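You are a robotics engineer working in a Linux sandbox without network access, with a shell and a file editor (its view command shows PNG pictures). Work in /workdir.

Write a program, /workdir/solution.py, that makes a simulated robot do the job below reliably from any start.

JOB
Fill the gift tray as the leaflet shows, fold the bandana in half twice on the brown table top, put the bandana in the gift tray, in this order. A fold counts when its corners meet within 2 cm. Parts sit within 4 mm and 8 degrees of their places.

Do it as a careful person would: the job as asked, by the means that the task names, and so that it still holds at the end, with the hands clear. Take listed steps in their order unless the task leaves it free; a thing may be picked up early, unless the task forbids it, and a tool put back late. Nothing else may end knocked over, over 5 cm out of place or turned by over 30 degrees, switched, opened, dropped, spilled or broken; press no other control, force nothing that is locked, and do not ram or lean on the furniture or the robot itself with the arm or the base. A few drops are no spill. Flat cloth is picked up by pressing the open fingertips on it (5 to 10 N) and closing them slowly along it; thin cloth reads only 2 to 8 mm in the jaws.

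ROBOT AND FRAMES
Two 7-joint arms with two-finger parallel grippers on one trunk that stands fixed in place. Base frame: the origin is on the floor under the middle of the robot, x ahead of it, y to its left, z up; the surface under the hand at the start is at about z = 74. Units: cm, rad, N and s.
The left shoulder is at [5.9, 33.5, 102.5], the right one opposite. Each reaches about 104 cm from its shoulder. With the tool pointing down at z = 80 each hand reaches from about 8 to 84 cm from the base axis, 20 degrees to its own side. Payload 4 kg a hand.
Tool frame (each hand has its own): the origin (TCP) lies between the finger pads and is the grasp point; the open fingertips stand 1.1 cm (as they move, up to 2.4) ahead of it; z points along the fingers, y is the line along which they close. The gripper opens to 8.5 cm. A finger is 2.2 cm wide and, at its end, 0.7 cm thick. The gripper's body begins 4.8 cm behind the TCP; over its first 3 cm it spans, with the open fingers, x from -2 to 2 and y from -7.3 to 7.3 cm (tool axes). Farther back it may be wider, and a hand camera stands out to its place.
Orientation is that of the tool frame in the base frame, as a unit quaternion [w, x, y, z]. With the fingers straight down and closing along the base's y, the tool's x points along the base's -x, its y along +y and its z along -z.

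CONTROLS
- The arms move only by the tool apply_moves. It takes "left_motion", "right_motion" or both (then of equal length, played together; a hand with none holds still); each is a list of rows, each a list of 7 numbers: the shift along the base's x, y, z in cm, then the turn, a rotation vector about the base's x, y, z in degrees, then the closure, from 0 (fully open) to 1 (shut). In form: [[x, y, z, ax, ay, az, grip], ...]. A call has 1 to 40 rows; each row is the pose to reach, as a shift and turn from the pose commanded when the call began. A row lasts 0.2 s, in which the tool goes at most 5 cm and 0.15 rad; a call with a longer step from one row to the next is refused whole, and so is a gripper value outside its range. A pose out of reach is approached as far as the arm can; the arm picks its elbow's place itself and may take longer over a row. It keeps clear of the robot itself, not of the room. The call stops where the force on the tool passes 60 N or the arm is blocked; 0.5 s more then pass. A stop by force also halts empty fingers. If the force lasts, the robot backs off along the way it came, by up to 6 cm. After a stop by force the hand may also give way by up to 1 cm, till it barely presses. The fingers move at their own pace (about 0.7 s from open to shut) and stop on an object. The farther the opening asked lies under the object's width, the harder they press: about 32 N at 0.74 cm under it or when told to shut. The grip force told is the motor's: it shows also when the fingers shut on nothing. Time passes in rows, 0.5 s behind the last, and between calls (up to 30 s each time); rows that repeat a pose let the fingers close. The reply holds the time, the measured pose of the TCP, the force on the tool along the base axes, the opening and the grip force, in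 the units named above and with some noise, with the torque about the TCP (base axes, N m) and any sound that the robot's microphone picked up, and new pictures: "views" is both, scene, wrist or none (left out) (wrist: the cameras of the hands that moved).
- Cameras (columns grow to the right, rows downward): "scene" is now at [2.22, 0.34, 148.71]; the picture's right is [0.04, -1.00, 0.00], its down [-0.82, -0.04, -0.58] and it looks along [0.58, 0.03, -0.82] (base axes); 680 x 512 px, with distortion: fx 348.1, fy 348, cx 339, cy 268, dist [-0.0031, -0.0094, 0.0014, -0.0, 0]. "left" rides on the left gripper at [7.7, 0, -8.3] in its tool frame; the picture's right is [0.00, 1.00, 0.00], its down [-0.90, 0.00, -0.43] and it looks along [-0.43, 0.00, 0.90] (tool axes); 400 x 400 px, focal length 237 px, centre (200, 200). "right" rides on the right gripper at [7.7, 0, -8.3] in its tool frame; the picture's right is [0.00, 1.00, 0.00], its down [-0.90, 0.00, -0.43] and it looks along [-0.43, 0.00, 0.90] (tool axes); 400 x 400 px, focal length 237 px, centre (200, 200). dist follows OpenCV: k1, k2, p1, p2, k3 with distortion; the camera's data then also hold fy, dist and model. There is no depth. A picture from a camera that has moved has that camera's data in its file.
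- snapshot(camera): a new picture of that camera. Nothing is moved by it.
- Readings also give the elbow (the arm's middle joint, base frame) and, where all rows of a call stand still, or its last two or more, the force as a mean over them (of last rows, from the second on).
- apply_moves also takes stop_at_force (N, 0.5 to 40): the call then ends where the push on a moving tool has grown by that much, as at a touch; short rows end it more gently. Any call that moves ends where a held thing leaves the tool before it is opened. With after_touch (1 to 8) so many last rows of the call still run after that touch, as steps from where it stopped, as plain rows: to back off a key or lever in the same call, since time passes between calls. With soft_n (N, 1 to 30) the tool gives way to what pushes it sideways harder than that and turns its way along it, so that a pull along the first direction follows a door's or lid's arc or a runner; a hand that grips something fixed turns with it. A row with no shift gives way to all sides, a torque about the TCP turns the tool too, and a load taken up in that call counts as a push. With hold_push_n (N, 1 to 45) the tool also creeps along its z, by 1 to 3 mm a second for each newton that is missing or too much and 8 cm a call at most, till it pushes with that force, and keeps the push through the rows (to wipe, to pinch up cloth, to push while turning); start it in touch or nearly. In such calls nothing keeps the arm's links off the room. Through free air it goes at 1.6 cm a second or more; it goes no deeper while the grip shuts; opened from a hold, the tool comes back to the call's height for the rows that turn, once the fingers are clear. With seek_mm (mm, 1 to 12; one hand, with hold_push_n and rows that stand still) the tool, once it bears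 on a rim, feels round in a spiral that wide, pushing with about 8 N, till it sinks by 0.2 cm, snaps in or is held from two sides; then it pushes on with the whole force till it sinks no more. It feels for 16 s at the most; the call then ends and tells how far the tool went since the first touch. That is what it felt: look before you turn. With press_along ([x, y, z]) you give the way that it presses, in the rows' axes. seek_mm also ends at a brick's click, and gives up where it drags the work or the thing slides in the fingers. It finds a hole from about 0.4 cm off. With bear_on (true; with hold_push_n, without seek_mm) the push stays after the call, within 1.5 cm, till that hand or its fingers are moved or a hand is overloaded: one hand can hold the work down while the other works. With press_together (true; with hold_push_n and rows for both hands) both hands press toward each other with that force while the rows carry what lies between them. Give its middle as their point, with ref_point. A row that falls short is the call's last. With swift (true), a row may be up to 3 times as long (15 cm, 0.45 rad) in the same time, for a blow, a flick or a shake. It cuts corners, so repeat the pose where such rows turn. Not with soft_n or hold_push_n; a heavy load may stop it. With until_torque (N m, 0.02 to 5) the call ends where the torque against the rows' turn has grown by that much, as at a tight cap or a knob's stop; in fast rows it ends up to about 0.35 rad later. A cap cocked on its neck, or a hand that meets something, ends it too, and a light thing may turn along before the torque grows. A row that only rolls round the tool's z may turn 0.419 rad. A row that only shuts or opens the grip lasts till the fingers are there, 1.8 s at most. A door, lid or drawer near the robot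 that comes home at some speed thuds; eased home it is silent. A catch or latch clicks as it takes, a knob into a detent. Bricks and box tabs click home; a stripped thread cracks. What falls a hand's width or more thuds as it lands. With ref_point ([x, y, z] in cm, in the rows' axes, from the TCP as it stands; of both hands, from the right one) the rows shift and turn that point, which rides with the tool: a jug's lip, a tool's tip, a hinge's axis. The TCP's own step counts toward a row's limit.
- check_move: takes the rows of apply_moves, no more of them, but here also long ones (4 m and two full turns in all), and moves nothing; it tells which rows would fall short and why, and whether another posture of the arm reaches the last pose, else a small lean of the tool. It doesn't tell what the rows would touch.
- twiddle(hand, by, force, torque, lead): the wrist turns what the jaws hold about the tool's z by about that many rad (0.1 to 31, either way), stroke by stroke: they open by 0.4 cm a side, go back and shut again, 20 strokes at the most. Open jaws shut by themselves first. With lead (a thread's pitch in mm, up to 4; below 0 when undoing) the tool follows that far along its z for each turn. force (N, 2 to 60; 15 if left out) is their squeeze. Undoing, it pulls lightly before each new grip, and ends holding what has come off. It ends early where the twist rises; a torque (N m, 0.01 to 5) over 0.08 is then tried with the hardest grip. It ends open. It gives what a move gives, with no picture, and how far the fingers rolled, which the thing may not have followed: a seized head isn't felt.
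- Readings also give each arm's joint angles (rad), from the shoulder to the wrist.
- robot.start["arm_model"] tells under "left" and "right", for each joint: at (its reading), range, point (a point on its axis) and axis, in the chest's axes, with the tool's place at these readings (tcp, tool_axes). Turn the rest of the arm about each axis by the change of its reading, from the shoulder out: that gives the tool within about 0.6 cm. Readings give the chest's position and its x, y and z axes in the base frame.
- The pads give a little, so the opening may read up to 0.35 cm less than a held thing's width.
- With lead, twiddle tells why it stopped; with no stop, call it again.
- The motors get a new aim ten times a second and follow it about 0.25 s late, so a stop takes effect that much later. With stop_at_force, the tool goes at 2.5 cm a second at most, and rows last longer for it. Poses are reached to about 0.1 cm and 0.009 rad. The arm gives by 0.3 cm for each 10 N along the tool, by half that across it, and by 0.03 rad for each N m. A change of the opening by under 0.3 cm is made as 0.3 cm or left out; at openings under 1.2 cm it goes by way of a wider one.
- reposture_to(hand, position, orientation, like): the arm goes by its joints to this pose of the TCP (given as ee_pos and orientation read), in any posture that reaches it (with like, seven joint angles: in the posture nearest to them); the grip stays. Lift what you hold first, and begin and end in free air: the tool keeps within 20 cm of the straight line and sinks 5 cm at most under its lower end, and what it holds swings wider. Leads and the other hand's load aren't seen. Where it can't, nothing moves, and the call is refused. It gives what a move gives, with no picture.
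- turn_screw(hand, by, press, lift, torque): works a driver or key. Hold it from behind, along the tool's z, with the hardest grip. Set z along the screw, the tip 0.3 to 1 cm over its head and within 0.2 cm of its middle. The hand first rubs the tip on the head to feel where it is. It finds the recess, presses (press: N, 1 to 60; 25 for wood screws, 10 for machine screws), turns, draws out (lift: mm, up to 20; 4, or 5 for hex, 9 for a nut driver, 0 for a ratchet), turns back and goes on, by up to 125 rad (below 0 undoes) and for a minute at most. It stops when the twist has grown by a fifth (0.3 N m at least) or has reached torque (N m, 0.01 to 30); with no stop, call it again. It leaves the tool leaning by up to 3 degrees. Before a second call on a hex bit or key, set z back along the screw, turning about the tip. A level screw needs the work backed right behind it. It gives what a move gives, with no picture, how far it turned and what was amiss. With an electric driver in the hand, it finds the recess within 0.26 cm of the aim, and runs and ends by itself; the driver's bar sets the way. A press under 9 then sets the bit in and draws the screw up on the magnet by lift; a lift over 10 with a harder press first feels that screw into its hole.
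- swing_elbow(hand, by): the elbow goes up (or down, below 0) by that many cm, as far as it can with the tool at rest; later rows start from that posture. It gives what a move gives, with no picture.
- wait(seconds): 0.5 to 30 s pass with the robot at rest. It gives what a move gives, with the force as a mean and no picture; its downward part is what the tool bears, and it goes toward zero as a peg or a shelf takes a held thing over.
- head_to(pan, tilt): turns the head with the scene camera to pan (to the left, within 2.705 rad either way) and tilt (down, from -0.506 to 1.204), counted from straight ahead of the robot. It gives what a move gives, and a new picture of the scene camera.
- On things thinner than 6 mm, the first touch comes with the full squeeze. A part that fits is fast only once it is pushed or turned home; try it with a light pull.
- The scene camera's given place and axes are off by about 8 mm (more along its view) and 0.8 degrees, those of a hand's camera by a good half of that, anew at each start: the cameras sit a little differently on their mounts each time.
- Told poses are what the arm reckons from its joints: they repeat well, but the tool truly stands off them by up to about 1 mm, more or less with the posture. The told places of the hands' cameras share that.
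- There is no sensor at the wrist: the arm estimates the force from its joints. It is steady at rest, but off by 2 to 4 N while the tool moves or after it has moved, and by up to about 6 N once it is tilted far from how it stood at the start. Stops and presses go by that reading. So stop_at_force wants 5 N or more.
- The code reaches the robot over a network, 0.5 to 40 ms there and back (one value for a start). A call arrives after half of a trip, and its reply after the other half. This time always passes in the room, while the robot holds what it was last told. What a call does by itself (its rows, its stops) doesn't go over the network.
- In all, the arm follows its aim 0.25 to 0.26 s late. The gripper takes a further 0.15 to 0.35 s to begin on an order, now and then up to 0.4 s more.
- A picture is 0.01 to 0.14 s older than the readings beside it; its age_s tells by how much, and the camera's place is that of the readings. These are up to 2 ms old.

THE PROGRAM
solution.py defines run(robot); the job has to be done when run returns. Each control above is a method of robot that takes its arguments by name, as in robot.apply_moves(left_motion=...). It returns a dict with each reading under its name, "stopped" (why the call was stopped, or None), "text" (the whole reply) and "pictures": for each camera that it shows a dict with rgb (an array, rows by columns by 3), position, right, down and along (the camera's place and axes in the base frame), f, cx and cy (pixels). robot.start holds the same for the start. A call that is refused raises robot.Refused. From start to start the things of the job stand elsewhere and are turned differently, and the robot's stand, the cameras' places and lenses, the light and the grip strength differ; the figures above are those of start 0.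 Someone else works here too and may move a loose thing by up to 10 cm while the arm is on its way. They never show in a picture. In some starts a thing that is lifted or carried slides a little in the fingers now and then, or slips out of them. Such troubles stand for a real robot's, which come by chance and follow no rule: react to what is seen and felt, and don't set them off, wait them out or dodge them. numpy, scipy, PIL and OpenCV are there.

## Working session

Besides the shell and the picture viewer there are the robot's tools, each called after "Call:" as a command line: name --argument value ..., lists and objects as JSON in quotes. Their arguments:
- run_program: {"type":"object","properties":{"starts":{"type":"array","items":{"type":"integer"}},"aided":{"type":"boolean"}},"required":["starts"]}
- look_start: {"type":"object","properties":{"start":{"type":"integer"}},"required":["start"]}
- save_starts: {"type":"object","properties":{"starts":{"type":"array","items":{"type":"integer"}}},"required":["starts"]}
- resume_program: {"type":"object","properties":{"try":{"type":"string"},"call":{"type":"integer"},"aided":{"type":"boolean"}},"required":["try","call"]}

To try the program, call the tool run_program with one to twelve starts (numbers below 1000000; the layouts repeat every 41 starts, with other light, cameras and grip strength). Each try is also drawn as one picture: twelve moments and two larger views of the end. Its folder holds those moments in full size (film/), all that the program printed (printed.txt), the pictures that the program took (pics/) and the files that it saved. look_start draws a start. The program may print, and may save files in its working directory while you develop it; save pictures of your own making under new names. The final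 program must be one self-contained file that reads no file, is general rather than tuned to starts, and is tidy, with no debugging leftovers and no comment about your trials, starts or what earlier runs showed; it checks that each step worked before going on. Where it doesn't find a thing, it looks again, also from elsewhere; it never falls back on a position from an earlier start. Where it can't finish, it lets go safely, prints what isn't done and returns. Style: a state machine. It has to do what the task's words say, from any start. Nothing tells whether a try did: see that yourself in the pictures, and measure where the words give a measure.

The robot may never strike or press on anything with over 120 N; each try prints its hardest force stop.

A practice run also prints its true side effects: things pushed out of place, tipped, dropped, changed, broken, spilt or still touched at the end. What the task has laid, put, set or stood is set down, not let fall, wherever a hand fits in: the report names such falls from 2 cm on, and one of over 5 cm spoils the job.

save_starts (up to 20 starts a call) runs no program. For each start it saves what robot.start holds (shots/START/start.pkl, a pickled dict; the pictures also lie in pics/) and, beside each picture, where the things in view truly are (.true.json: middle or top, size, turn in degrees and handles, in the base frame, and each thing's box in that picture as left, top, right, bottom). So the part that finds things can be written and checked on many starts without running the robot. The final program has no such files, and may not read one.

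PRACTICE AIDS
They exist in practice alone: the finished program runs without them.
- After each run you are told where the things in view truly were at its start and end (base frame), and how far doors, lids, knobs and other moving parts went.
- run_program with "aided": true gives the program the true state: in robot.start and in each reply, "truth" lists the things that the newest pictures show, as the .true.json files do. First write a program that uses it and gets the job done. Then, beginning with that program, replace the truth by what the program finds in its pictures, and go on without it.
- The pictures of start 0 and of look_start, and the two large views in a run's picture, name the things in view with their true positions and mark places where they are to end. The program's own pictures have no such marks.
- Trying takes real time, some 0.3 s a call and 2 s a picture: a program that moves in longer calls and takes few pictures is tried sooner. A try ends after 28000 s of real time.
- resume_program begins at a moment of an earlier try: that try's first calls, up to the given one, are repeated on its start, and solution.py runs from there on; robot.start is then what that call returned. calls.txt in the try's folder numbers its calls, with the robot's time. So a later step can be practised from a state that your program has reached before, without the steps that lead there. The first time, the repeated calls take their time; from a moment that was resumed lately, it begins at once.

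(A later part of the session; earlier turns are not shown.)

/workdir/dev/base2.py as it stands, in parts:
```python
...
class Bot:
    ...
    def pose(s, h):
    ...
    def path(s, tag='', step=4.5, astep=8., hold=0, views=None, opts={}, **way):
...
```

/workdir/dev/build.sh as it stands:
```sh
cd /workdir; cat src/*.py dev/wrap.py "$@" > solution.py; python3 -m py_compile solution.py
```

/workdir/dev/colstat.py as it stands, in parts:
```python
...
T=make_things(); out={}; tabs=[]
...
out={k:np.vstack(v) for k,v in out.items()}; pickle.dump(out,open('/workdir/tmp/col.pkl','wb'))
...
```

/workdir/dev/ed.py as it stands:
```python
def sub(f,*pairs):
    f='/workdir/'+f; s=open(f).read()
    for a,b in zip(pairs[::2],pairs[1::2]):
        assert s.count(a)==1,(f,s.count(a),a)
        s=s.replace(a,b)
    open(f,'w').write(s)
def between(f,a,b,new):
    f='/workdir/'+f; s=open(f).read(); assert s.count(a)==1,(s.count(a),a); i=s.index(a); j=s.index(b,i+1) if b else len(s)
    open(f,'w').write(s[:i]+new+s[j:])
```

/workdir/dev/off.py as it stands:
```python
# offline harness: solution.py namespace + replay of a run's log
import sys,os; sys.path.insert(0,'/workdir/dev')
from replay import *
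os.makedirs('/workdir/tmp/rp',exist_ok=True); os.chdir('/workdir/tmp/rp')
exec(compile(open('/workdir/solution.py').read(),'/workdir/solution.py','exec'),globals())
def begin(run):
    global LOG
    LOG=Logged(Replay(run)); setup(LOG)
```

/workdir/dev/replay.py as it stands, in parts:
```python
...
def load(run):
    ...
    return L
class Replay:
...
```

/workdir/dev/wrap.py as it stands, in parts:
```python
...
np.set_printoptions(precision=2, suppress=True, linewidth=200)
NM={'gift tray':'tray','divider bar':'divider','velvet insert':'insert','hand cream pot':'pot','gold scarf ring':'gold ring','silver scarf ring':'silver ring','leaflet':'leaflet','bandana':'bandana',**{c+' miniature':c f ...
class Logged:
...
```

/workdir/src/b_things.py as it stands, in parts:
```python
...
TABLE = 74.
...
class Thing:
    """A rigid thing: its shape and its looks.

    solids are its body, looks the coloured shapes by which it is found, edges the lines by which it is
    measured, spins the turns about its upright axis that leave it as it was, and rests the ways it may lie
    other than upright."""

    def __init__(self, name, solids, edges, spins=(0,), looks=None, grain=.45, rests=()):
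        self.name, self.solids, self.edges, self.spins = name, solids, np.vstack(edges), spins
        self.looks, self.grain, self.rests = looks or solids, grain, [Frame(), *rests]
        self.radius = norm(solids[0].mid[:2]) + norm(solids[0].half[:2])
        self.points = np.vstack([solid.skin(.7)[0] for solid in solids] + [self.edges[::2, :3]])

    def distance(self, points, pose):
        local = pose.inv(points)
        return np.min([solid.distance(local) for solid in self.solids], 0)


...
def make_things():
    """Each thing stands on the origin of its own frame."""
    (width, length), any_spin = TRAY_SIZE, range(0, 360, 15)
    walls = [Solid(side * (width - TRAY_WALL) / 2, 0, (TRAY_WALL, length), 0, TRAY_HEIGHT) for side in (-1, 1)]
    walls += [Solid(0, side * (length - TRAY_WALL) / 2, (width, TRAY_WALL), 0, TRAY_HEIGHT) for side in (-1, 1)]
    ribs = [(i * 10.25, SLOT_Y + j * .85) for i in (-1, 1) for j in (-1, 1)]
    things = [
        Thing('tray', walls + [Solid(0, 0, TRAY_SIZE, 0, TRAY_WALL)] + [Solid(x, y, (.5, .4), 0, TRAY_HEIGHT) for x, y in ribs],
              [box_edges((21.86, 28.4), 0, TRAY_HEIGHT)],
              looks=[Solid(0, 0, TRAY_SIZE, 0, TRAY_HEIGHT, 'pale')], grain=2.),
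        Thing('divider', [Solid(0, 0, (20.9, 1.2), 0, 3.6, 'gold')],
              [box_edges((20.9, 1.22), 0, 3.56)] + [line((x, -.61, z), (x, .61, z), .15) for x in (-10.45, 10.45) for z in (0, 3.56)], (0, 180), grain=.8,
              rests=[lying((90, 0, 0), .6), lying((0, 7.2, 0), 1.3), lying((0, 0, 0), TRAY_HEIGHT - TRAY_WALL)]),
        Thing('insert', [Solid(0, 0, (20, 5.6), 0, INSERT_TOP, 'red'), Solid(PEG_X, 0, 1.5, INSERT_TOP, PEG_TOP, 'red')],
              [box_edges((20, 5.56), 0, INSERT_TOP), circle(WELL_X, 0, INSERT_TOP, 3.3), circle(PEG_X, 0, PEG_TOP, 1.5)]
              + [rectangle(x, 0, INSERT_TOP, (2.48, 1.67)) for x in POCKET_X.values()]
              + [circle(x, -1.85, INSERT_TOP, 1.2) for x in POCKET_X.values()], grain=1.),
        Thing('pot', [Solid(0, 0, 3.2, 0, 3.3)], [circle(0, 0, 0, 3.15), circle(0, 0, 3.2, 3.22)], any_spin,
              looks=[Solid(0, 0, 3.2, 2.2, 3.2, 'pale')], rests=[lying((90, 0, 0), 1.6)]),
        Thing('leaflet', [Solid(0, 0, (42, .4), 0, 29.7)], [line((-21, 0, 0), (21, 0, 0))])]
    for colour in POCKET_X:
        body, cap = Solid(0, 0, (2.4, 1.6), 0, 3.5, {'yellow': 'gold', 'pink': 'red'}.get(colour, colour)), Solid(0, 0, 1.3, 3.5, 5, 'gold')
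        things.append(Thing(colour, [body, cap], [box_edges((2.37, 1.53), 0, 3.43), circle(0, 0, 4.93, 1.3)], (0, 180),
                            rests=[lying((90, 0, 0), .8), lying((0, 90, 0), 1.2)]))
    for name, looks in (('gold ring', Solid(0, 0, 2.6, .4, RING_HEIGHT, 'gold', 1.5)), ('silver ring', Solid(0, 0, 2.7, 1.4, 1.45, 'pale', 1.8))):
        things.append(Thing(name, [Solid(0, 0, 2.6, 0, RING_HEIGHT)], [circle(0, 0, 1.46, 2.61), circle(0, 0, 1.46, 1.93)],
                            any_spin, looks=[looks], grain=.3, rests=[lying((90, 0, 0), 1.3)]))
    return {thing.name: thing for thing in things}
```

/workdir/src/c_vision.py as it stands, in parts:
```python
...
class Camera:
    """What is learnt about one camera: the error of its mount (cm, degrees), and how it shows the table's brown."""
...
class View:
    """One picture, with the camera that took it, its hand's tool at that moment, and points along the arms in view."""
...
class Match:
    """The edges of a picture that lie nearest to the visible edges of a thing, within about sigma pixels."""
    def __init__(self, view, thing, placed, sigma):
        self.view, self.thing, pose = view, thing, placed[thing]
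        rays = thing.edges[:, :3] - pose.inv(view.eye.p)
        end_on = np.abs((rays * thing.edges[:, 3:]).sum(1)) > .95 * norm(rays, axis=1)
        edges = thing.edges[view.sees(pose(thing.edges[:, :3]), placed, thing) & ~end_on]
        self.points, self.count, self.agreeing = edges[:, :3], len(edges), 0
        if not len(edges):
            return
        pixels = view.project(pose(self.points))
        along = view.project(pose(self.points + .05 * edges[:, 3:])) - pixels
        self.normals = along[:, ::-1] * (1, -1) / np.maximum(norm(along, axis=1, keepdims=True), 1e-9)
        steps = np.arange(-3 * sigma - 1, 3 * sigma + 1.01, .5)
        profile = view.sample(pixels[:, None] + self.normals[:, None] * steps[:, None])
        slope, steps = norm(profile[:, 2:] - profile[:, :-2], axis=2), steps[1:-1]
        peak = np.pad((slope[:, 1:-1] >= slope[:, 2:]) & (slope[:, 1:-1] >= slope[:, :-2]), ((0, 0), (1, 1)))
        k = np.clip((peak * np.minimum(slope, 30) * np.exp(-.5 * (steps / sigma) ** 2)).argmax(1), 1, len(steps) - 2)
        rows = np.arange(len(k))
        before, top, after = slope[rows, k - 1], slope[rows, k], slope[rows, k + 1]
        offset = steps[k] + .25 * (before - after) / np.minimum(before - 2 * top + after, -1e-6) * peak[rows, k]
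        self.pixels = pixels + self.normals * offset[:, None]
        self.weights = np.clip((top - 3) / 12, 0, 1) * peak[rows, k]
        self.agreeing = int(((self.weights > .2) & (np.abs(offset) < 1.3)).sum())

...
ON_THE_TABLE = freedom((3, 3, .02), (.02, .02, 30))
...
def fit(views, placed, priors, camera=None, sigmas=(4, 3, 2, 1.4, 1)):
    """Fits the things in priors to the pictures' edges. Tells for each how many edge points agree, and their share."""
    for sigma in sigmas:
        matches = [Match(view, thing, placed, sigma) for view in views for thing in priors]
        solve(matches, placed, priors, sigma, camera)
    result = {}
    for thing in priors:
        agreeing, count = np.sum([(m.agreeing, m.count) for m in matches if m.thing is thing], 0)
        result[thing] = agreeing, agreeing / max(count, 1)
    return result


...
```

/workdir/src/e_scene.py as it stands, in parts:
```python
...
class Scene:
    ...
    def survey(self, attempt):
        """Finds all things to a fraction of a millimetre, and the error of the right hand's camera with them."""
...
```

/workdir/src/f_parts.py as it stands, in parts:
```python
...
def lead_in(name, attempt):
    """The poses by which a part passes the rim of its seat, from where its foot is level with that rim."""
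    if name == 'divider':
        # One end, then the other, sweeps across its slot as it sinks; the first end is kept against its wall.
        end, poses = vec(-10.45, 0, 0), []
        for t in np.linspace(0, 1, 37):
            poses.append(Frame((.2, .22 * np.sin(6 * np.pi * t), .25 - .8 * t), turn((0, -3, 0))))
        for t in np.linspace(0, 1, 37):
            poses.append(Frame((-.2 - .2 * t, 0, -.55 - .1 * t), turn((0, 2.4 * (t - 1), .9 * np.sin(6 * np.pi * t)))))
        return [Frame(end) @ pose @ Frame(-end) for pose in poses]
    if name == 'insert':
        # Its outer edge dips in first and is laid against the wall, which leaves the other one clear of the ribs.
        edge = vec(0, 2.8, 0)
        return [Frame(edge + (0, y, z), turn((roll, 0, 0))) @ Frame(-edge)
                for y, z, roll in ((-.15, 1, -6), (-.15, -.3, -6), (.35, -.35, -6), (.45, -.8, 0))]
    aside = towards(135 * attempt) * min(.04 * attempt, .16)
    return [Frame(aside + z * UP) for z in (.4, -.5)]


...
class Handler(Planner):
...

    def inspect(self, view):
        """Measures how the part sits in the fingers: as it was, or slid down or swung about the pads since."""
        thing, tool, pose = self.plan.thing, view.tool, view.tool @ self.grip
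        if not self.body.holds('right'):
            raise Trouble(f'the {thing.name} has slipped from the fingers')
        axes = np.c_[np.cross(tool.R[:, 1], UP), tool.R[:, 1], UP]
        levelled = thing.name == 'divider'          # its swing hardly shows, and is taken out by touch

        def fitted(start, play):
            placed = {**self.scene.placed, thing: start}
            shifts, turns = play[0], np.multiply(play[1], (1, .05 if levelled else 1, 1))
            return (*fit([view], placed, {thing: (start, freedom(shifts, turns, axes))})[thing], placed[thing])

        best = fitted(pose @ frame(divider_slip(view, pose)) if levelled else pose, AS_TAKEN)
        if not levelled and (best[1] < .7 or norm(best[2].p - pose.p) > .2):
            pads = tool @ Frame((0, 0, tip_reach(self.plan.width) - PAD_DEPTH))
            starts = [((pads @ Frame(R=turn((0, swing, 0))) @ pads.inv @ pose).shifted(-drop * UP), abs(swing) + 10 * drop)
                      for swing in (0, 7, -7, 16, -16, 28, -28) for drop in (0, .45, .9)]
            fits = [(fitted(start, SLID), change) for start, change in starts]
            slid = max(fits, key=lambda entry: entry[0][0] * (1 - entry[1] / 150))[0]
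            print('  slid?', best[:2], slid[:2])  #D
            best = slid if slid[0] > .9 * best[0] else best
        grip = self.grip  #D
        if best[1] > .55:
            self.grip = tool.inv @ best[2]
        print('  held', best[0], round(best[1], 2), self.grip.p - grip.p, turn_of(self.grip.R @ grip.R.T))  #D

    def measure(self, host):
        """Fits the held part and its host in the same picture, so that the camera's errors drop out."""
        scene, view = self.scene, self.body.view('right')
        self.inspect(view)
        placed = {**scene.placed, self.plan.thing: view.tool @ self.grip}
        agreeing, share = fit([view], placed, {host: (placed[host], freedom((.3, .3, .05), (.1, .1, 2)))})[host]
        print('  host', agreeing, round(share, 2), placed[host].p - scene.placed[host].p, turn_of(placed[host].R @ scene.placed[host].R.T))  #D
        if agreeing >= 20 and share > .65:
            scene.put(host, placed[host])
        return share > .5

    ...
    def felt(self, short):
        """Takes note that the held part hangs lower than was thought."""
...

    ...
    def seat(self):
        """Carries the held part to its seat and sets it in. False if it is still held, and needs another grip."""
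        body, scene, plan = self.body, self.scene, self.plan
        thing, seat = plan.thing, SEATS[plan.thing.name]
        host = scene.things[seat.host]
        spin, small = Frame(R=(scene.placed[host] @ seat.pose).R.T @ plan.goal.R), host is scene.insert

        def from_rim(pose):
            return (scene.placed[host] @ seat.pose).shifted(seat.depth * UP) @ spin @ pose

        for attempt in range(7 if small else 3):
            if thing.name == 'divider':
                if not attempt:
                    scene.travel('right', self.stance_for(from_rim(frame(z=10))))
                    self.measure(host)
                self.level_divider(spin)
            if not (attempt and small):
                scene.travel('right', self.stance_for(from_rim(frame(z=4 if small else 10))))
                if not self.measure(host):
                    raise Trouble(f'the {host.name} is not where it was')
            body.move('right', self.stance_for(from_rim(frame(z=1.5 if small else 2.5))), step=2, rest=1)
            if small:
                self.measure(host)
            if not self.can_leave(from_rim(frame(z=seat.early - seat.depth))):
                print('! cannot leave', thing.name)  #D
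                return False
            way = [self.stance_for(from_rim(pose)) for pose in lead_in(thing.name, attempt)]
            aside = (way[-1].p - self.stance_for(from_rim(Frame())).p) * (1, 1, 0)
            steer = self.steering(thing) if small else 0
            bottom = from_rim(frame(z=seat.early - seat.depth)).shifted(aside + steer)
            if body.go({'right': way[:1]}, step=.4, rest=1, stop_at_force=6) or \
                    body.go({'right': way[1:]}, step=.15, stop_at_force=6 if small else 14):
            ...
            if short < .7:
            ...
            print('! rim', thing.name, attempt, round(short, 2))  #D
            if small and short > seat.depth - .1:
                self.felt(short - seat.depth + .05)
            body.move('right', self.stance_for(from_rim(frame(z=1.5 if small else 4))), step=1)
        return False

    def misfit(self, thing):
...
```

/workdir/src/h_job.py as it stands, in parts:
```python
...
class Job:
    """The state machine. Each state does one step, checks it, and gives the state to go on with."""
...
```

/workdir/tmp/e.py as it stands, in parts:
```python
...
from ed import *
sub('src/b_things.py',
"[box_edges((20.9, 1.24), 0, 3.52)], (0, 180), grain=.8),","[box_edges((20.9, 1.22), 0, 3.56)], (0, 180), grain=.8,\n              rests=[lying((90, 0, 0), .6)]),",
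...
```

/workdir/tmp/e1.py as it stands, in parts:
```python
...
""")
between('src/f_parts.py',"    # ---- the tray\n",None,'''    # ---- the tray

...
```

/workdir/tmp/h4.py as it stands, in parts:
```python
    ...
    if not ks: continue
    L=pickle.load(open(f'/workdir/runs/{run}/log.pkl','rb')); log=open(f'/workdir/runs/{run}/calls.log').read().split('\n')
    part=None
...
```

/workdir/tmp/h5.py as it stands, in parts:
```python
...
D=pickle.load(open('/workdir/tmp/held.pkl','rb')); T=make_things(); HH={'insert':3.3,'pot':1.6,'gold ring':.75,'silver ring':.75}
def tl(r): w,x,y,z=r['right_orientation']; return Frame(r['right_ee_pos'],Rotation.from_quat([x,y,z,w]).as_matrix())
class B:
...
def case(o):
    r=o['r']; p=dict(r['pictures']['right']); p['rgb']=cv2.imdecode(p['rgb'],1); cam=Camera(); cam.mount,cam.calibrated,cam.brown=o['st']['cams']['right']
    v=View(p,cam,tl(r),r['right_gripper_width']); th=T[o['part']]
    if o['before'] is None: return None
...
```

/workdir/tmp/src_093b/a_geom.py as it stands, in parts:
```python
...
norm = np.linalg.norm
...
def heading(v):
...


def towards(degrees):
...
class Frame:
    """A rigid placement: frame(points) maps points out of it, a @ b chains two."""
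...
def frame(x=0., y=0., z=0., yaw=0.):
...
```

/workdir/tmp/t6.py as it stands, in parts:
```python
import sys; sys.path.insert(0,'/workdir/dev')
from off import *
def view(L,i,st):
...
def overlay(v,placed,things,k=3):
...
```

View /workdir/tmp/m.png

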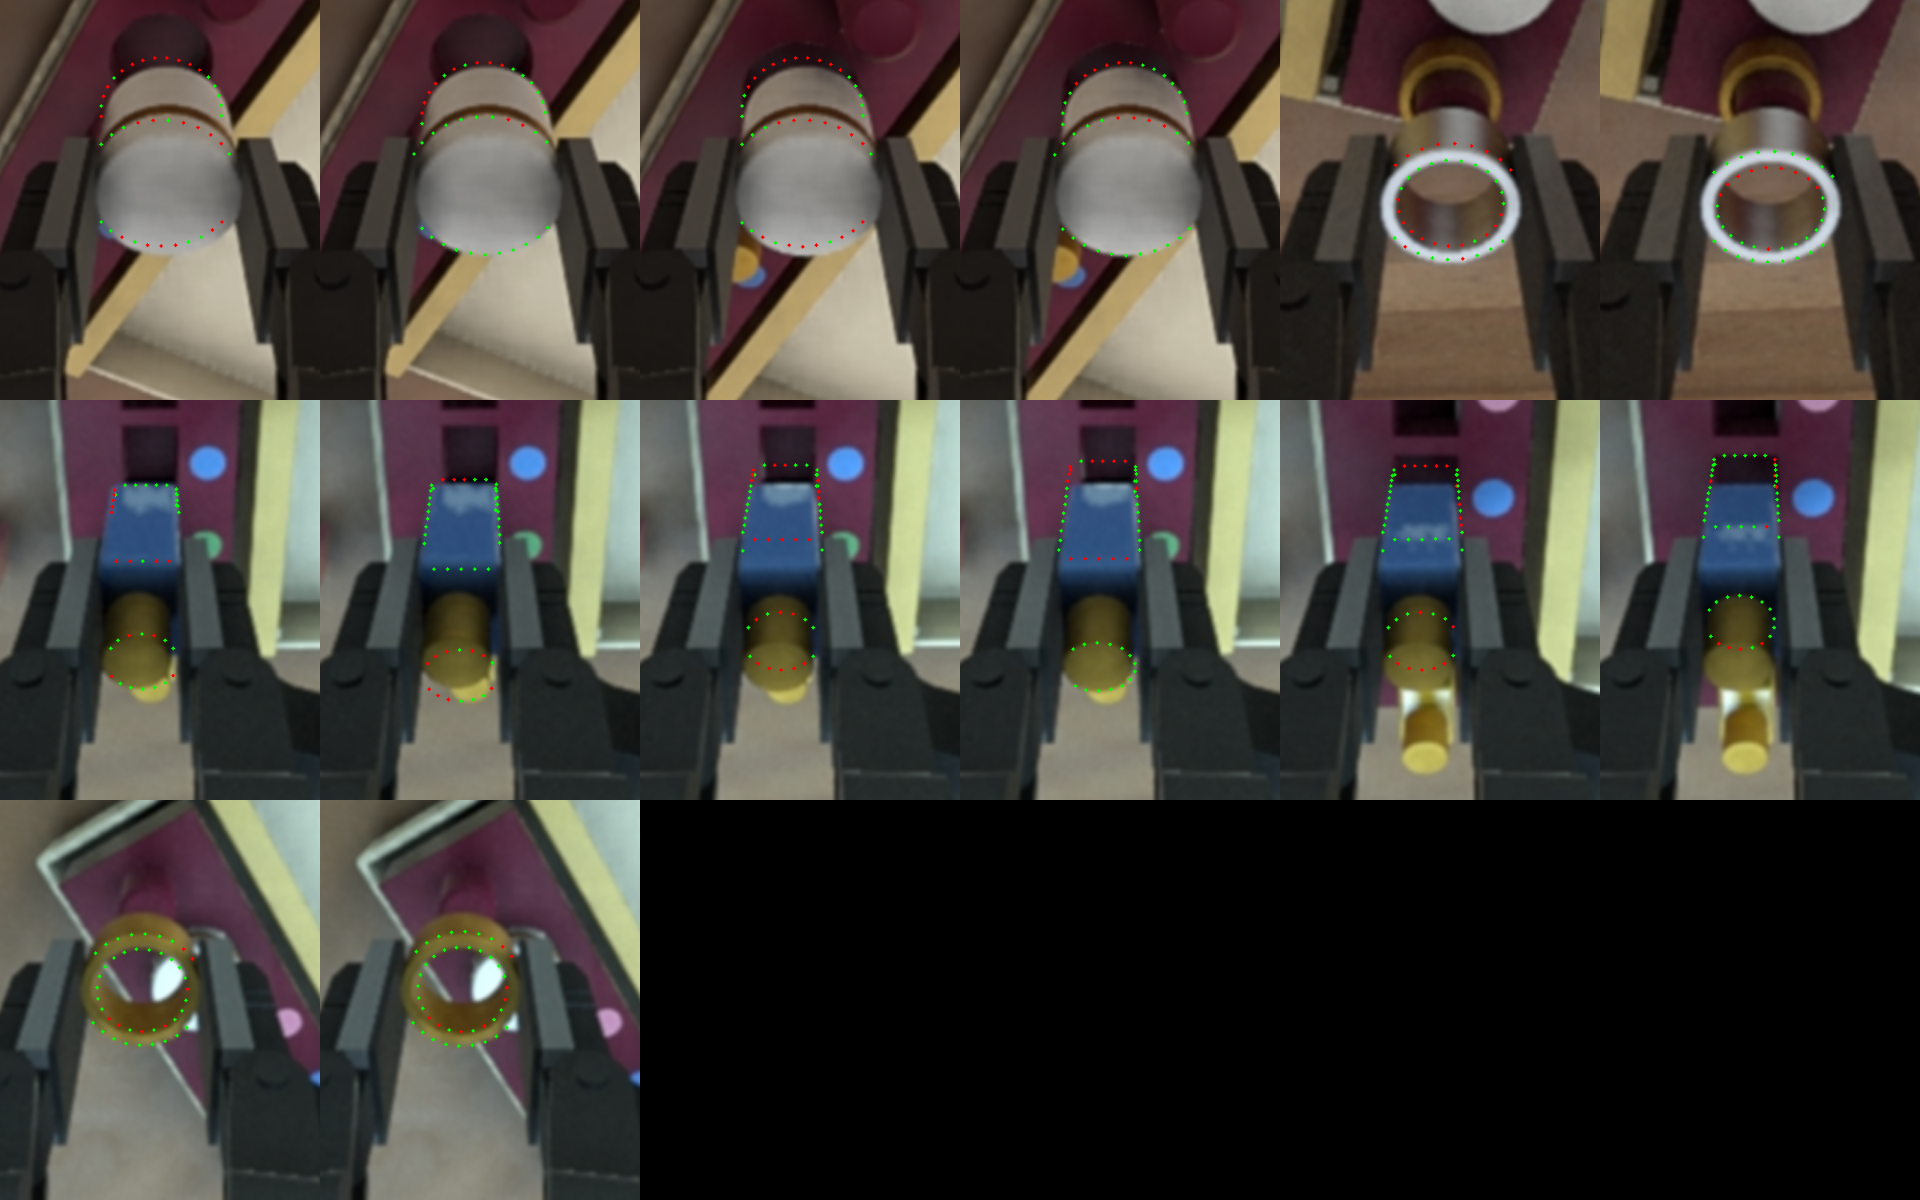

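```bash
cd /workdir && cat > tmp/h6.py <<'E'
import sys,glob; sys.path.insert(0,'/workdir/tmp')
from t6 import *
for d in sorted(glob.glob('/workdir/runs/*/states.pkl')):
    run=d.split('/')[-2]; S=pickle.load(open(d,'rb')); ks=[k for k,s in sorted(S.items()) if s['name']=='seat_part']
    if not ks or run[:3]<sys.argv[1]: continue
    s=S[min(k for k,s in S.items() if s['name']=='take_part')]; T=s['truth']; out=[]
    for n in ('tray','divider','insert','pot'):
        if n in s['placed']: p=Frame(*s['placed'][n]); out.append('%s %s %.1f'%(n,p.p[:2]-T[n]['centre'][:2],(heading(p.R[:,0])-T[n]['yaw']+90)%180-90 if n!='pot' else 0))
    print(run,*out,s['cams']['right'][0])
E
python3 tmp/h6.py 085; python3 tmp/t6.py 110_start47 25 29 39; grep -n "mount\|ribs" runs/110*/calls.log | cut -c1-250
```

```text
25 [-0.12  0.39 -0.35  0.09  0.2   0.21] [(np.int64(49), np.float64(1.0)), (np.int64(28), np.float64(1.0))] tray [ 46.75 -36.96  73.96] -0.69 [46.6, -37.0, 75.5] -1.0 div [ 46.42 -30.04  86.99] 179.15 [46.3, -30.1, 88.8] 179.0 0
29 [-0.12  0.39 -0.35  0.09  0.2   0.21] [(np.int64(49), np.float64(1.0)), (np.int64(28), np.float64(1.0))] tray [ 46.76 -36.94  73.95] -0.75 [46.6, -37.0, 75.5] -1.0 div [ 46.41 -29.97  87.09] 179.22 [46.2, -30.0, 88.9] 179.0 0
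39 [-0.12  0.39 -0.35  0.09  0.2   0.21] [(np.int64(48), np.float64(1.0)), (np.int64(28), np.float64(1.0))] tray [ 47.07 -36.89  73.95] -1.4 [46.9, -36.9, 75.5] -1.0 div [ 46.42 -30.07  87.1 ] 179.29 [46.3, -30.1, 88.9] 179.0 2
runs/110_start103/calls.log:27:mount [0.36 0.26 0.01 0.19 0.25 0.18] [('insert', (np.int64(1484), np.float64(0.9568020631850419))), ('tray', (np.int64(240), np.float64(0.9056603773584906))), ('divider', (np.int64(271), np.float64(0.9093959731543624))
runs/110_start103/calls.log:28:ribs 20.115557
runs/110_start103/calls.log:36:mount [0.37 0.25 0.03 0.19 0.23 0.16]
runs/110_start47/calls.log:28:mount [-0.12  0.39 -0.36  0.1   0.2   0.19] [('insert', (np.int64(1334), np.float64(0.9583333333333334))), ('tray', (np.int64(137), np.float64(0.7569060773480663))), ('divider', (np.int64(401), np.float64(0.8950892857142
runs/110_start47/calls.log:29:ribs 11.831662
runs/110_start47/calls.log:36:mount [-0.12  0.39 -0.35  0.09  0.2   0.21]Traceback (most recent call last):
  File "/workdir/tmp/h6.py", line 6, in <module>
    s=S[min(k for k,s in S.items() if s['name']=='take_part')]; T=s['truth']; out=[]
        ~~~^^^^^^^^^^^^^^^^^^^^^^^^^^^^^^^^^^^^^^^^^^^^^^^^^^
ValueError: min() iterable argument is empty
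```

View /workdir/tmp/m.png

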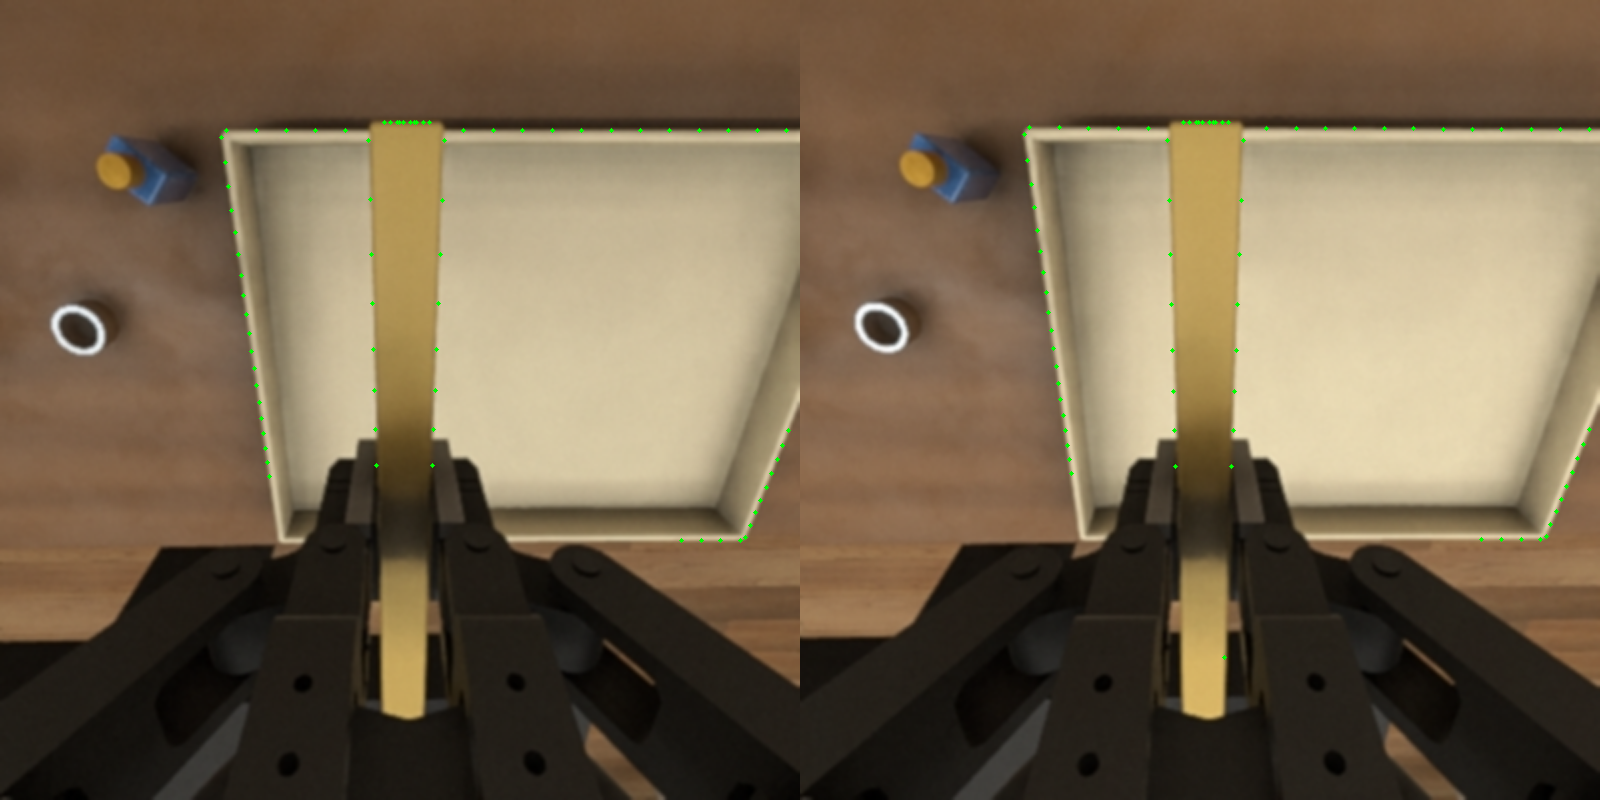

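```bash
cd /workdir && sed -i "s/if not ks or run\[:3\]<sys.argv\[1\]: continue/if not ks or run[:3]<sys.argv[1] or not any(s['name']=='take_part' for s in S.values()): continue/" tmp/h6.py && python3 tmp/h6.py 085; sed -n 1,36p runs/110_start47/calls.log | grep "tray" | cut -c1-150
```

```text
092_start2 tray [ 0. -0.] -0.1 divider [-0.06 -0.06] 0.2 insert [-0.   -0.09] 0.1 pot [-0.08 -0.07] 0.0 [-0.36 -0.29  0.07  0.13 -0.3  -0.07]
092_start21 tray [-0.1  -0.21] -0.1 divider [-0.02 -0.2 ] 0.2 insert [0.09 0.1 ] 0.2 pot [0.03 0.05] 0.0 [ 0.36 -0.37 -0.6  -0.36 -0.13 -0.02]
093_start48 tray [-0.31  0.59] 0.5 divider [ 0.  -0.3] 0.0 insert [-0.21  0.05] 0.5 pot [-0.24  0.05] 0.0 [-0.27 -0.29 -0.19  0.49 -0.26  0.37]
093_start57 tray [-0.15 -0.07] -0.0 divider [-0.07 -0.02] 0.2 insert [-0.06  0.01] -0.3 pot [-0.12 -0.06] 0.0 [-0.22  0.66  1.36  0.56  0.06  0.03]
110_start103 tray [-0.18  0.07] 0.1 divider [-0.12  0.08] 0.2 insert [-0.16  0.09] -0.1 pot [-0.19  0.05] 0.0 [0.37 0.25 0.03 0.19 0.23 0.16]
110_start47 tray [-0.58  0.08] 1.0 divider [0.1 0.2] -0.0 insert [0.11 0.02] -0.1 pot [0.16 0.11] 0.0 [-0.12  0.39 -0.35  0.09  0.2   0.21]
  found tray 10071 1.0 147 0.84 [ 46.81 -38.82  74.  ] -1.0
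  found tray 44698 1.0 71 0.67 [ 46.36 -37.21  74.  ] -0.5
mount [-0.12  0.39 -0.36  0.1   0.2   0.19] [('insert', (np.int64(1334), np.float64(0.9583333333333334))), ('tray', (np.int64(137), np.float64(0.75690
```

```bash
cd /workdir && cat > tmp/h7.py <<'E'
import sys,glob; sys.path.insert(0,'/workdir/tmp')
from t6 import *
T=make_things(); ims=[]
for run in ('110_start47','093_start48','110_start103'):
    L=load(run); S=pickle.load(open(f'/workdir/runs/{run}/states.pkl','rb')); st=S[min(S)]
    i=[i for i,(n,k,r) in enumerate(L) if k.get('camera')=='right'][0]; v=view(L,i,st)
    ims.append(overlay(v,{T['tray']:Frame(*st['placed']['tray'])},[T['tray']])[150:900,150:1050])
cv2.imwrite('/workdir/tmp/m.png',np.hstack(ims[:2]))
E
python3 tmp/h7.py
```

```text
(no output)
```

View /workdir/tmp/m.png

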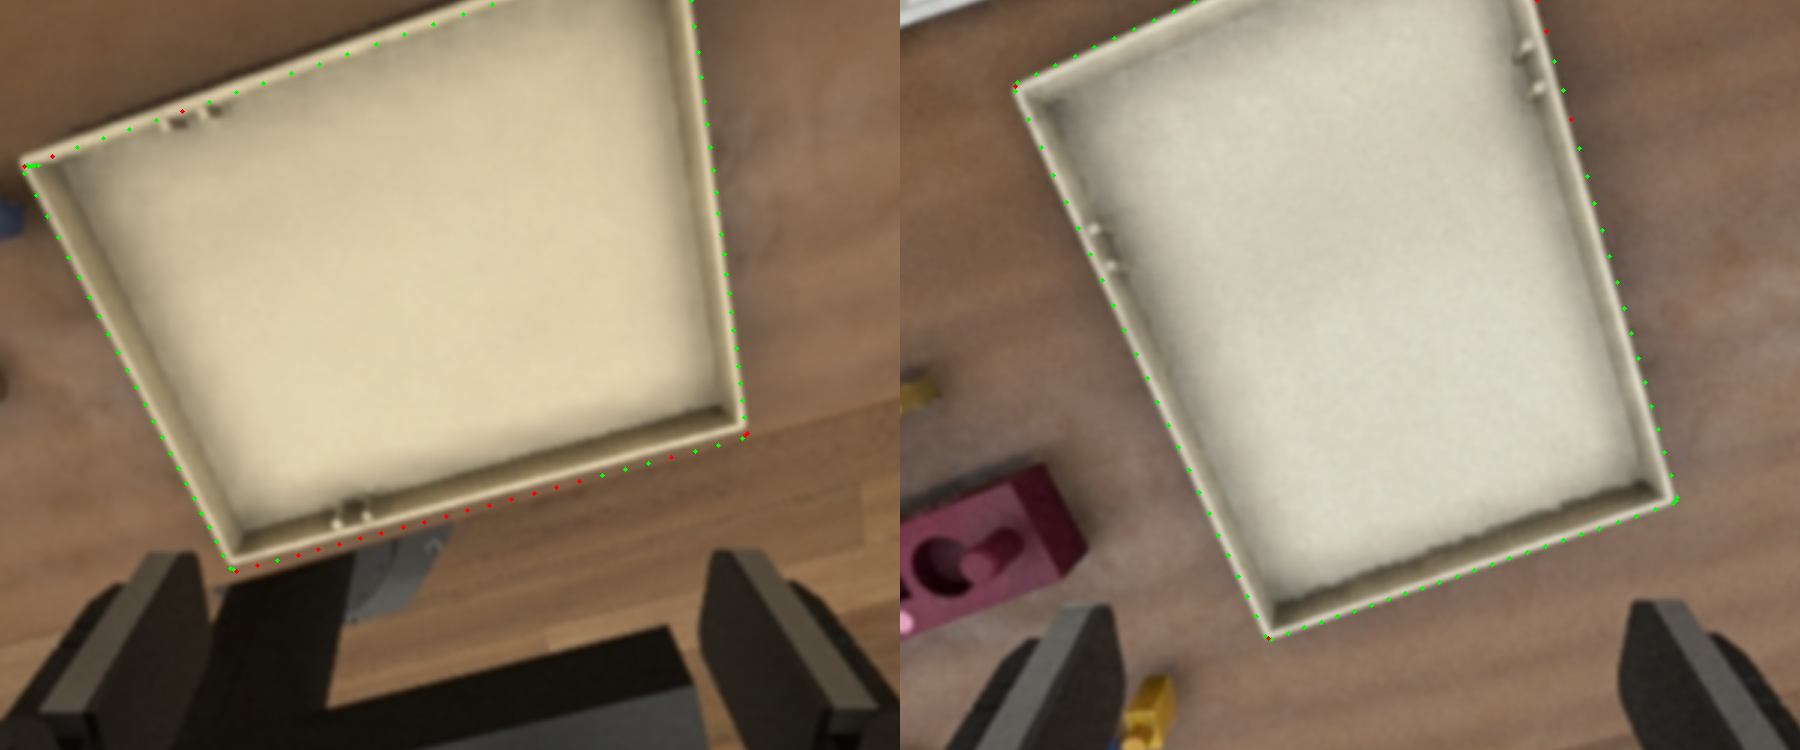

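```bash
cd /workdir && cat > tmp/h8.py <<'E'
import sys,glob; sys.path.insert(0,'/workdir/tmp')
from t6 import *
import io,contextlib
if not os.path.exists('/workdir/tmp/trayviews.pkl'):
    out=[]
    for d in sorted(glob.glob('/workdir/runs/*/states.pkl')):
        run=d.split('/')[-2]; S=pickle.load(open(d,'rb'))
        if not any(s['name']=='take_part' for s in S.values()): continue
        L=pickle.load(open(f'/workdir/runs/{run}/log.pkl','rb')); last={}; n=0
        for i,(nm,k,r) in enumerate(L):
            last={**last,**r}
            if k.get('camera')=='right':
                t=[t for t in r.get('truth',[]) if t['name']=='gift tray' and 'centre' in t]
                st=S[max([k for k in S if k<=i] or [min(S)])]
                if t and last['right_ee_pos'][2]>88 and norm(np.subtract(last['right_ee_pos'],t[0]['centre'])[:2])<12: out.append(dict(run=run,i=i,r={k:v for k,v in last.items() if k!='truth'},t=t[0],st=st,truth=r['truth']))
    pickle.dump(out,open('/workdir/tmp/trayviews.pkl','wb'))
D=pickle.load(open('/workdir/tmp/trayviews.pkl','rb')); T=make_things(); tray=T['tray']; rng=np.random.default_rng(0); bad=N=0; shares=[]
for o in D[::2]:
    r=o['r']; p=dict(r['pictures']['right']); p['rgb']=cv2.imdecode(p['rgb'],1); cam=Camera(); cam.mount,cam.calibrated,cam.brown=o['st']['cams']['right']
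    w,x,y,z=r['right_orientation']; v=View(p,cam,Frame(r['right_ee_pos'],Rotation.from_quat([x,y,z,w]).as_matrix()),r['right_gripper_width'])
    base=frame(*o['t']['centre'][:2],TABLE,o['t']['yaw']); others={T[NM[t['name']]]:frame(*t['centre'][:2],t['centre'][2]-t['size'][2]/2,t['yaw']) for t in o['truth'] if t['name'] in ('divider bar','velvet insert')}
    pl={**others,tray:base}; ref=fit([v],pl,{tray:(base,ON_THE_TABLE)})[tray]; ref0=pl[tray]; shares.append(ref[1]); E=[]
    for k in range(8):
        s=base@frame(*(.6*towards(45*k))[:2],0,rng.normal()*.5); pl={**others,tray:s}; a,sh=fit([v],pl,{tray:(s,ON_THE_TABLE)})[tray]; E.append(norm(pl[tray].p-ref0.p))
    N+=8; bad+=sum(e>.12 for e in E)
    if max(E)>.12 or ref[1]<.7 or norm(ref0.p-base.p)>.33: print(o['run'],o['i'],ref[0],round(ref[1],2),(ref0.p-base.p)[:2],np.array(E))
print(bad,N,np.mean(shares))
E
python3 tmp/h8.py | tail -1
python3 - <<'E'
import sys; sys.path.insert(0,'/workdir/dev')
from ed import *
sub('src/c_vision.py','''        slope, steps = norm(profile[:, 2:] - profile[:, :-2], axis=2), steps[1:-1]
''','''        change, steps = profile[:, 2:] - profile[:, :-2], steps[1:-1]
        slope = norm(change, axis=2)
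        if thing.name == 'tray':                    # its outer edges, unlike the inner ones beside them, are paler inside
            slope *= (change[..., 2] > 0) | (edges[:, 5:] > 0)
''')
E
sh dev/build.sh; python3 tmp/h8.py | tail -30
```

```text
384 480 0.9740668022919069
093_start48 82 77 1.0 [-0.22  0.03] [0.61 0.61 0.   0.   0.   0.   0.   0.61]
093_start48 102 76 0.97 [-0.19  0.07] [0.58 0.58 0.   0.   0.   0.   0.   0.58]
093_start48 122 76 1.0 [-0.17  0.07] [0.59 0.59 0.   0.   0.   0.   0.   0.59]
093_start48 136 77 1.0 [-0.14 -0.02] [0.58 0.58 0.   0.   0.   0.   0.   0.58]
093_start48 154 73 0.99 [-0.22  0.05] [0.59 0.59 0.   0.   0.   0.   0.   0.59]
093_start48 170 76 1.0 [-0.22  0.05] [0.61 0.61 0.   0.   0.   0.   0.   0.61]
093_start48 190 75 0.96 [-0.15  0.08] [0.59 0.59 0.   0.   0.   0.   0.   0.59]
093_start48 210 75 1.0 [-0.17 -0.02] [0.59 0.59 0.   0.   0.   0.   0.   0.59]
093_start48 224 71 0.92 [-0.25  0.01] [0.59 0.59 0.   0.   0.   0.   0.   0.59]
093_start48 242 75 0.99 [-0.2   0.02] [0.59 0.59 0.   0.   0.   0.   0.   0.59]
093_start48 258 77 1.0 [-0.18  0.03] [0.6  0.6  0.   0.   0.   0.   0.   0.59]
093_start48 278 58 0.98 [-0.23 -0.02] [0.58 0.58 0.   0.   0.   0.   0.   0.43]
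093_start48 295 18 1.0 [-0.    0.05] [1.74 0.73 0.6  0.42 0.   0.43 0.6  0.73]
093_start57 46 38 0.93 [-0.1   0.01] [0.71 0.   0.   0.   0.   0.   0.   0.  ]
093_start57 65 6 1.0 [-0.15  0.05] [0.   0.42 0.6  0.42 0.75 0.42 0.6  0.42]
093_start57 146 30 0.97 [-0.18  0.05] [0.   0.   0.   0.   0.79 0.64 0.61 0.26]
110_start103 22 52 1.0 [-0.15  0.03] [0.   0.   0.   0.   0.56 0.   0.   0.  ]
110_start103 35 100 0.99 [-0.09  0.03] [0.   0.   0.   0.   0.   0.43 0.44 0.03]
110_start103 127 28 1.0 [-0.1   0.08] [0.   0.   0.   0.   0.   0.46 0.64 0.46]
110_start47 25 49 1.0 [0.14 0.03] [0.   0.   0.   0.   0.62 0.62 0.   0.  ]
110_start47 39 51 1.0 [ 0.17 -0.  ] [0.   0.   0.   0.62 0.62 0.62 0.   0.  ]
110_start47 57 47 0.94 [0.12 0.04] [0.   0.   0.   0.69 0.69 0.69 0.   0.  ]
110_start47 73 48 0.94 [0.11 0.04] [0.   0.   0.   0.59 0.59 0.59 0.   0.  ]
110_start47 90 29 1.0 [0.07 0.14] [0.   0.   0.   0.   0.79 0.   0.   0.  ]
110_start47 145 21 1.0 [ 0.24 -0.  ] [0.   0.   0.   0.   1.1  0.   0.61 0.  ]
110_start47 212 76 0.99 [0.11 0.01] [0.   0.   0.   0.   0.88 0.   0.   0.  ]
110_start47 278 69 0.99 [ 0.09 -0.  ] [0.   0.   0.95 0.   0.   0.   0.   0.  ]
110_start47 295 66 1.0 [ 0.1  -0.02] [0.   0.65 0.65 0.66 0.   0.   0.   0.  ]
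110_start47 302 68 1.0 [ 0.12 -0.02] [0.   0.   0.59 0.   0.   0.   0.   0.  ]
112 480 0.9687924063268097
```

```bash
cd /workdir && for S in "7,4,3,2,1.4,1" "10,6,4,2.5,1.4,1" "14,9,5,3,1.6,1"; do sed "s/a,sh=fit(\[v\],pl,{tray:(s,ON_THE_TABLE)})/a,sh=fit([v],pl,{tray:(s,ON_THE_TABLE)},None,($S))/" tmp/h8.py > tmp/h8b.py; python3 tmp/h8b.py > tmp/o.txt; tail -1 tmp/o.txt; done; cat tmp/o.txt
```

```text
47 480 0.9687924063268097
34 480 0.9687924063268097
31 480 0.9687924063268097
092_start2 44 13 1.0 [-0.04 -0.03] [0.   0.42 0.6  0.42 0.   0.42 0.6  0.42]
092_start21 43 17 1.0 [-0.06  0.02] [0.   0.42 0.6  0.43 0.   0.42 0.6  0.43]
092_start21 135 22 0.69 [-0.09 -0.21] [1.04 0.1  0.07 0.   2.2  0.01 0.09 0.  ]
093_start48 295 18 1.0 [-0.    0.05] [0.   0.43 0.6  0.42 0.   0.43 0.6  0.42]
093_start57 65 6 1.0 [-0.15  0.05] [0.   0.42 0.6  0.42 0.   0.42 0.6  0.42]
093_start57 146 30 0.97 [-0.18  0.05] [0.   0.   0.   0.   0.   0.62 0.   0.  ]
110_start103 127 28 1.0 [-0.1   0.08] [0.   0.   0.   0.   0.   0.46 0.64 0.46]
110_start47 145 21 1.0 [ 0.24 -0.  ] [0.   0.   0.   0.   0.   0.   0.61 0.  ]
31 480 0.9687924063268097
```

```bash
cd /workdir && python3 - <<'E'
import sys; sys.path.insert(0,'/workdir/dev')
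from ed import *
sub('src/c_vision.py','''        if thing.name == 'tray':                    # its outer edges, unlike the inner ones beside them, are paler inside
''','''        if thing.pale:
''','''    for sigma in sigmas:
        matches = [Match(view''','''    for sigma in (10, 6.5) * all(thing.pale for thing in priors) + sigmas:
        matches = [Match(view''')
sub('src/b_things.py','''    measured, spins the turns about its upright axis that leave it as it was, and rests the ways it may lie
    other than upright."""

    def __init__(self, name, solids, edges, spins=(0,), looks=None, grain=.45, rests=()):
        self.name, self.solids, self.edges, self.spins = name, solids, np.vstack(edges), spins
''','''    measured, spins the turns about its upright axis that leave it as it was, and rests the ways it may lie
    other than upright. A pale thing's edges are lighter inside than outside, which tells them from others near by."""

    def __init__(self, name, solids, edges, spins=(0,), looks=None, grain=.45, rests=(), pale=False):
        self.name, self.solids, self.edges, self.spins, self.pale = name, solids, np.vstack(edges), spins, pale
''',"'pale')], grain=2.),","'pale')], grain=2., pale=True),")
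sub('src/f_parts.py','''    def inspect(self, view):
        """Measures how the part sits in the fingers: as it was, or slid down or swung about the pads since."""
''','''    def inspect(self, view, suspect=False):
        """Measures how the part sits in the fingers: as it was, or slid down or swung about the pads since."""
''','''        if not levelled and (best[1] < .7 or norm(best[2].p - pose.p) > .2):
''','''        if not levelled and (suspect or best[1] < .52 or norm(best[2].p - pose.p) > .25):
''','best = slid if slid[0] > .9 * best[0] else best','best = slid if slid[0] > best[0] else best',
'''    def measure(self, host):''','''    def measure(self, host, suspect=False):''','''        self.inspect(view)
        placed''','''        self.inspect(view, suspect)
        placed''','''                if not self.measure(host):
                    raise''','''                if not self.measure(host, attempt > 0):
                    raise''','''            if small:
                self.measure(host)
''','''            if small:
                self.measure(host, attempt % 4 > 1)
''','''            if small and short > seat.depth - .1:
                self.felt(short - seat.depth + .05)
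''','''            if small and short > seat.depth - .1:
                self.felt(short - seat.depth + .05)
            if attempt == 3:
                self.grip = first_grip
''','''host is scene.insert

        def from_rim''','''host is scene.insert
        first_grip = self.grip

        def from_rim''','.9 * np.sin(6 * np.pi * t)))))','(.9 + .3 * attempt) * np.sin(6 * np.pi * t)))))')
E
sh dev/build.sh; python3 tmp/h5.py | cut -c1-100; cat > tmp/sv.py <<'E'
import sys,glob; sys.path.insert(0,'/workdir/dev')
from off import *
import off,io,contextlib
for run in sys.argv[1:]:
    off.LOG=Logged(Replay(run)); J=Job(off.LOG); b=io.StringIO(); t0=time.time()
    with contextlib.redirect_stdout(b):
        try: J.scene.survey(0)
        except Exception as e: print('!',repr(e))
    T=off.LOG.truth; out=[]
    for t,p in J.scene.placed.items():
        if t.name in ('tray','divider','insert','pot'): out.append('%s %s %.1f'%(t.name,p.p[:2]-T[t.name]['centre'][:2],(heading(p.R[:,0])-T[t.name]['yaw']+90)%180-90 if t.name!='pot' else 0))
    import re
    print(run,len(J.scene.placed),*out,re.findall(r'float64\((\d\.\d\d?)',b.getvalue()),[l for l in b.getvalue().split('\n') if l[:1]=='!'],'%.0fs'%(time.time()-t0))
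E
python3 tmp/sv.py 110_start47 110_start103 093_start48 093_start50 093_start55 093_start57 093_start62 093_start66 092_start14 092_start4
```

```text
092_start4 130 pot [-0.2   0.17  0.01] [ 0.06 -0.06  0.  ]   slid? ((32), (0.8421052631578947)) ((31
092_start4 132 pot [-0.05 -0.04  0.43] [3.56 1.91 0.01]   slid? ((33), (0.8461538461538461)) ((34), 
110_start103 43 insert [-0.25  0.08  0.  ] [-0.26  0.23  0.18]   slid? ((193), (0.8733031674208145))
110_start103 139 blue [-0.32 -0.05  0.28] [0.08 8.19 0.01]   slid? ((35), (0.7)) ((36), (0.72))   he
110_start47 90 insert [0. 0. 0.] [0. 0. 0.]   slid? ((34), (0.16346153846153846)) ((39), (0.13829787
165
110_start47 10 insert [0.11 0.02] -0.0 divider [0.13 0.01] 0.5 tray [0.12 0.04] 0.3 pot [0.11 0.08] 0.0 ['0.95', '0.90', '0.89'] [] 11s
110_start103 11 insert [-0.1   0.02] -0.2 divider [-0.07  0.12] 0.0 tray [-0.18  0.04] -0.0 pot [-0.19  0.05] 0.0 ['0.95', '0.86', '0.90'] [] 10s
093_start48 4 insert [0.24 0.81] 1.0 divider [0.16 0.84] 1.2 tray [-1.63 -2.53] -89.5 [] ["! Trouble('the right hand was stopped: the arm fell short')"] 1s
093_start50 11 insert [0.03 0.13] 0.4 divider [0.02 0.15] -0.0 tray [0.02 0.07] -0.3 pot [-0.07  0.14] 0.0 ['0.97', '0.90', '0.94'] [] 12s
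093_start55 11 insert [ 0.02 -0.1 ] -0.1 divider [ 0.03 -0.09] 0.3 tray [-0.03 -0.1 ] -0.2 pot [-0.04 -0.08] 0.0 ['0.98', '0.88', '0.99'] [] 14s
093_start57 11 insert [-0.07 -0.03] 0.4 divider [-0.04  0.02] -0.1 tray [-0.12 -0.06] 0.0 pot [-0.12 -0.06] 0.0 ['0.97', '0.88', '0.97'] [] 12s
093_start62 11 insert [-0.04 -0.06] -0.1 divider [-0.01 -0.06] 0.1 tray [-0.11 -0.15] -0.1 pot [-0.09 -0.15] 0.0 ['0.95', '0.86', '0.95'] [] 13s
093_start66 11 insert [0.   0.05] -0.1 divider [-0.03  0.06] 0.2 tray [0.07 0.03] 0.5 pot [-0.01  0.03] 0.0 ['0.97', '0.86', '0.97'] [] 9s
092_start14 11 insert [-0.09  0.04] -0.1 divider [-0.1   0.06] 0.3 tray [-0.14  0.09] -0.2 pot [-0.15  0.09] 0.0 ['0.94', '0.83', '0.97'] [] 14s
092_start4 11 insert [-0.07  0.03] 0.0 divider [-0.06  0.06] -0.3 tray [ 0.1 -0.1] 0.3 pot [ 0.01 -0.24] 0.0 ['0.97', '0.88', '0.93'] [] 10s
numpy/_core/fromnumeric.py:3860: RuntimeWarning: Mean of empty slice.
  return _methods._mean(a, axis=axis, dtype=dtype,
numpy/_core/_methods.py:136: RuntimeWarning: invalid value encountered in divide
  ret = um.true_divide(
```

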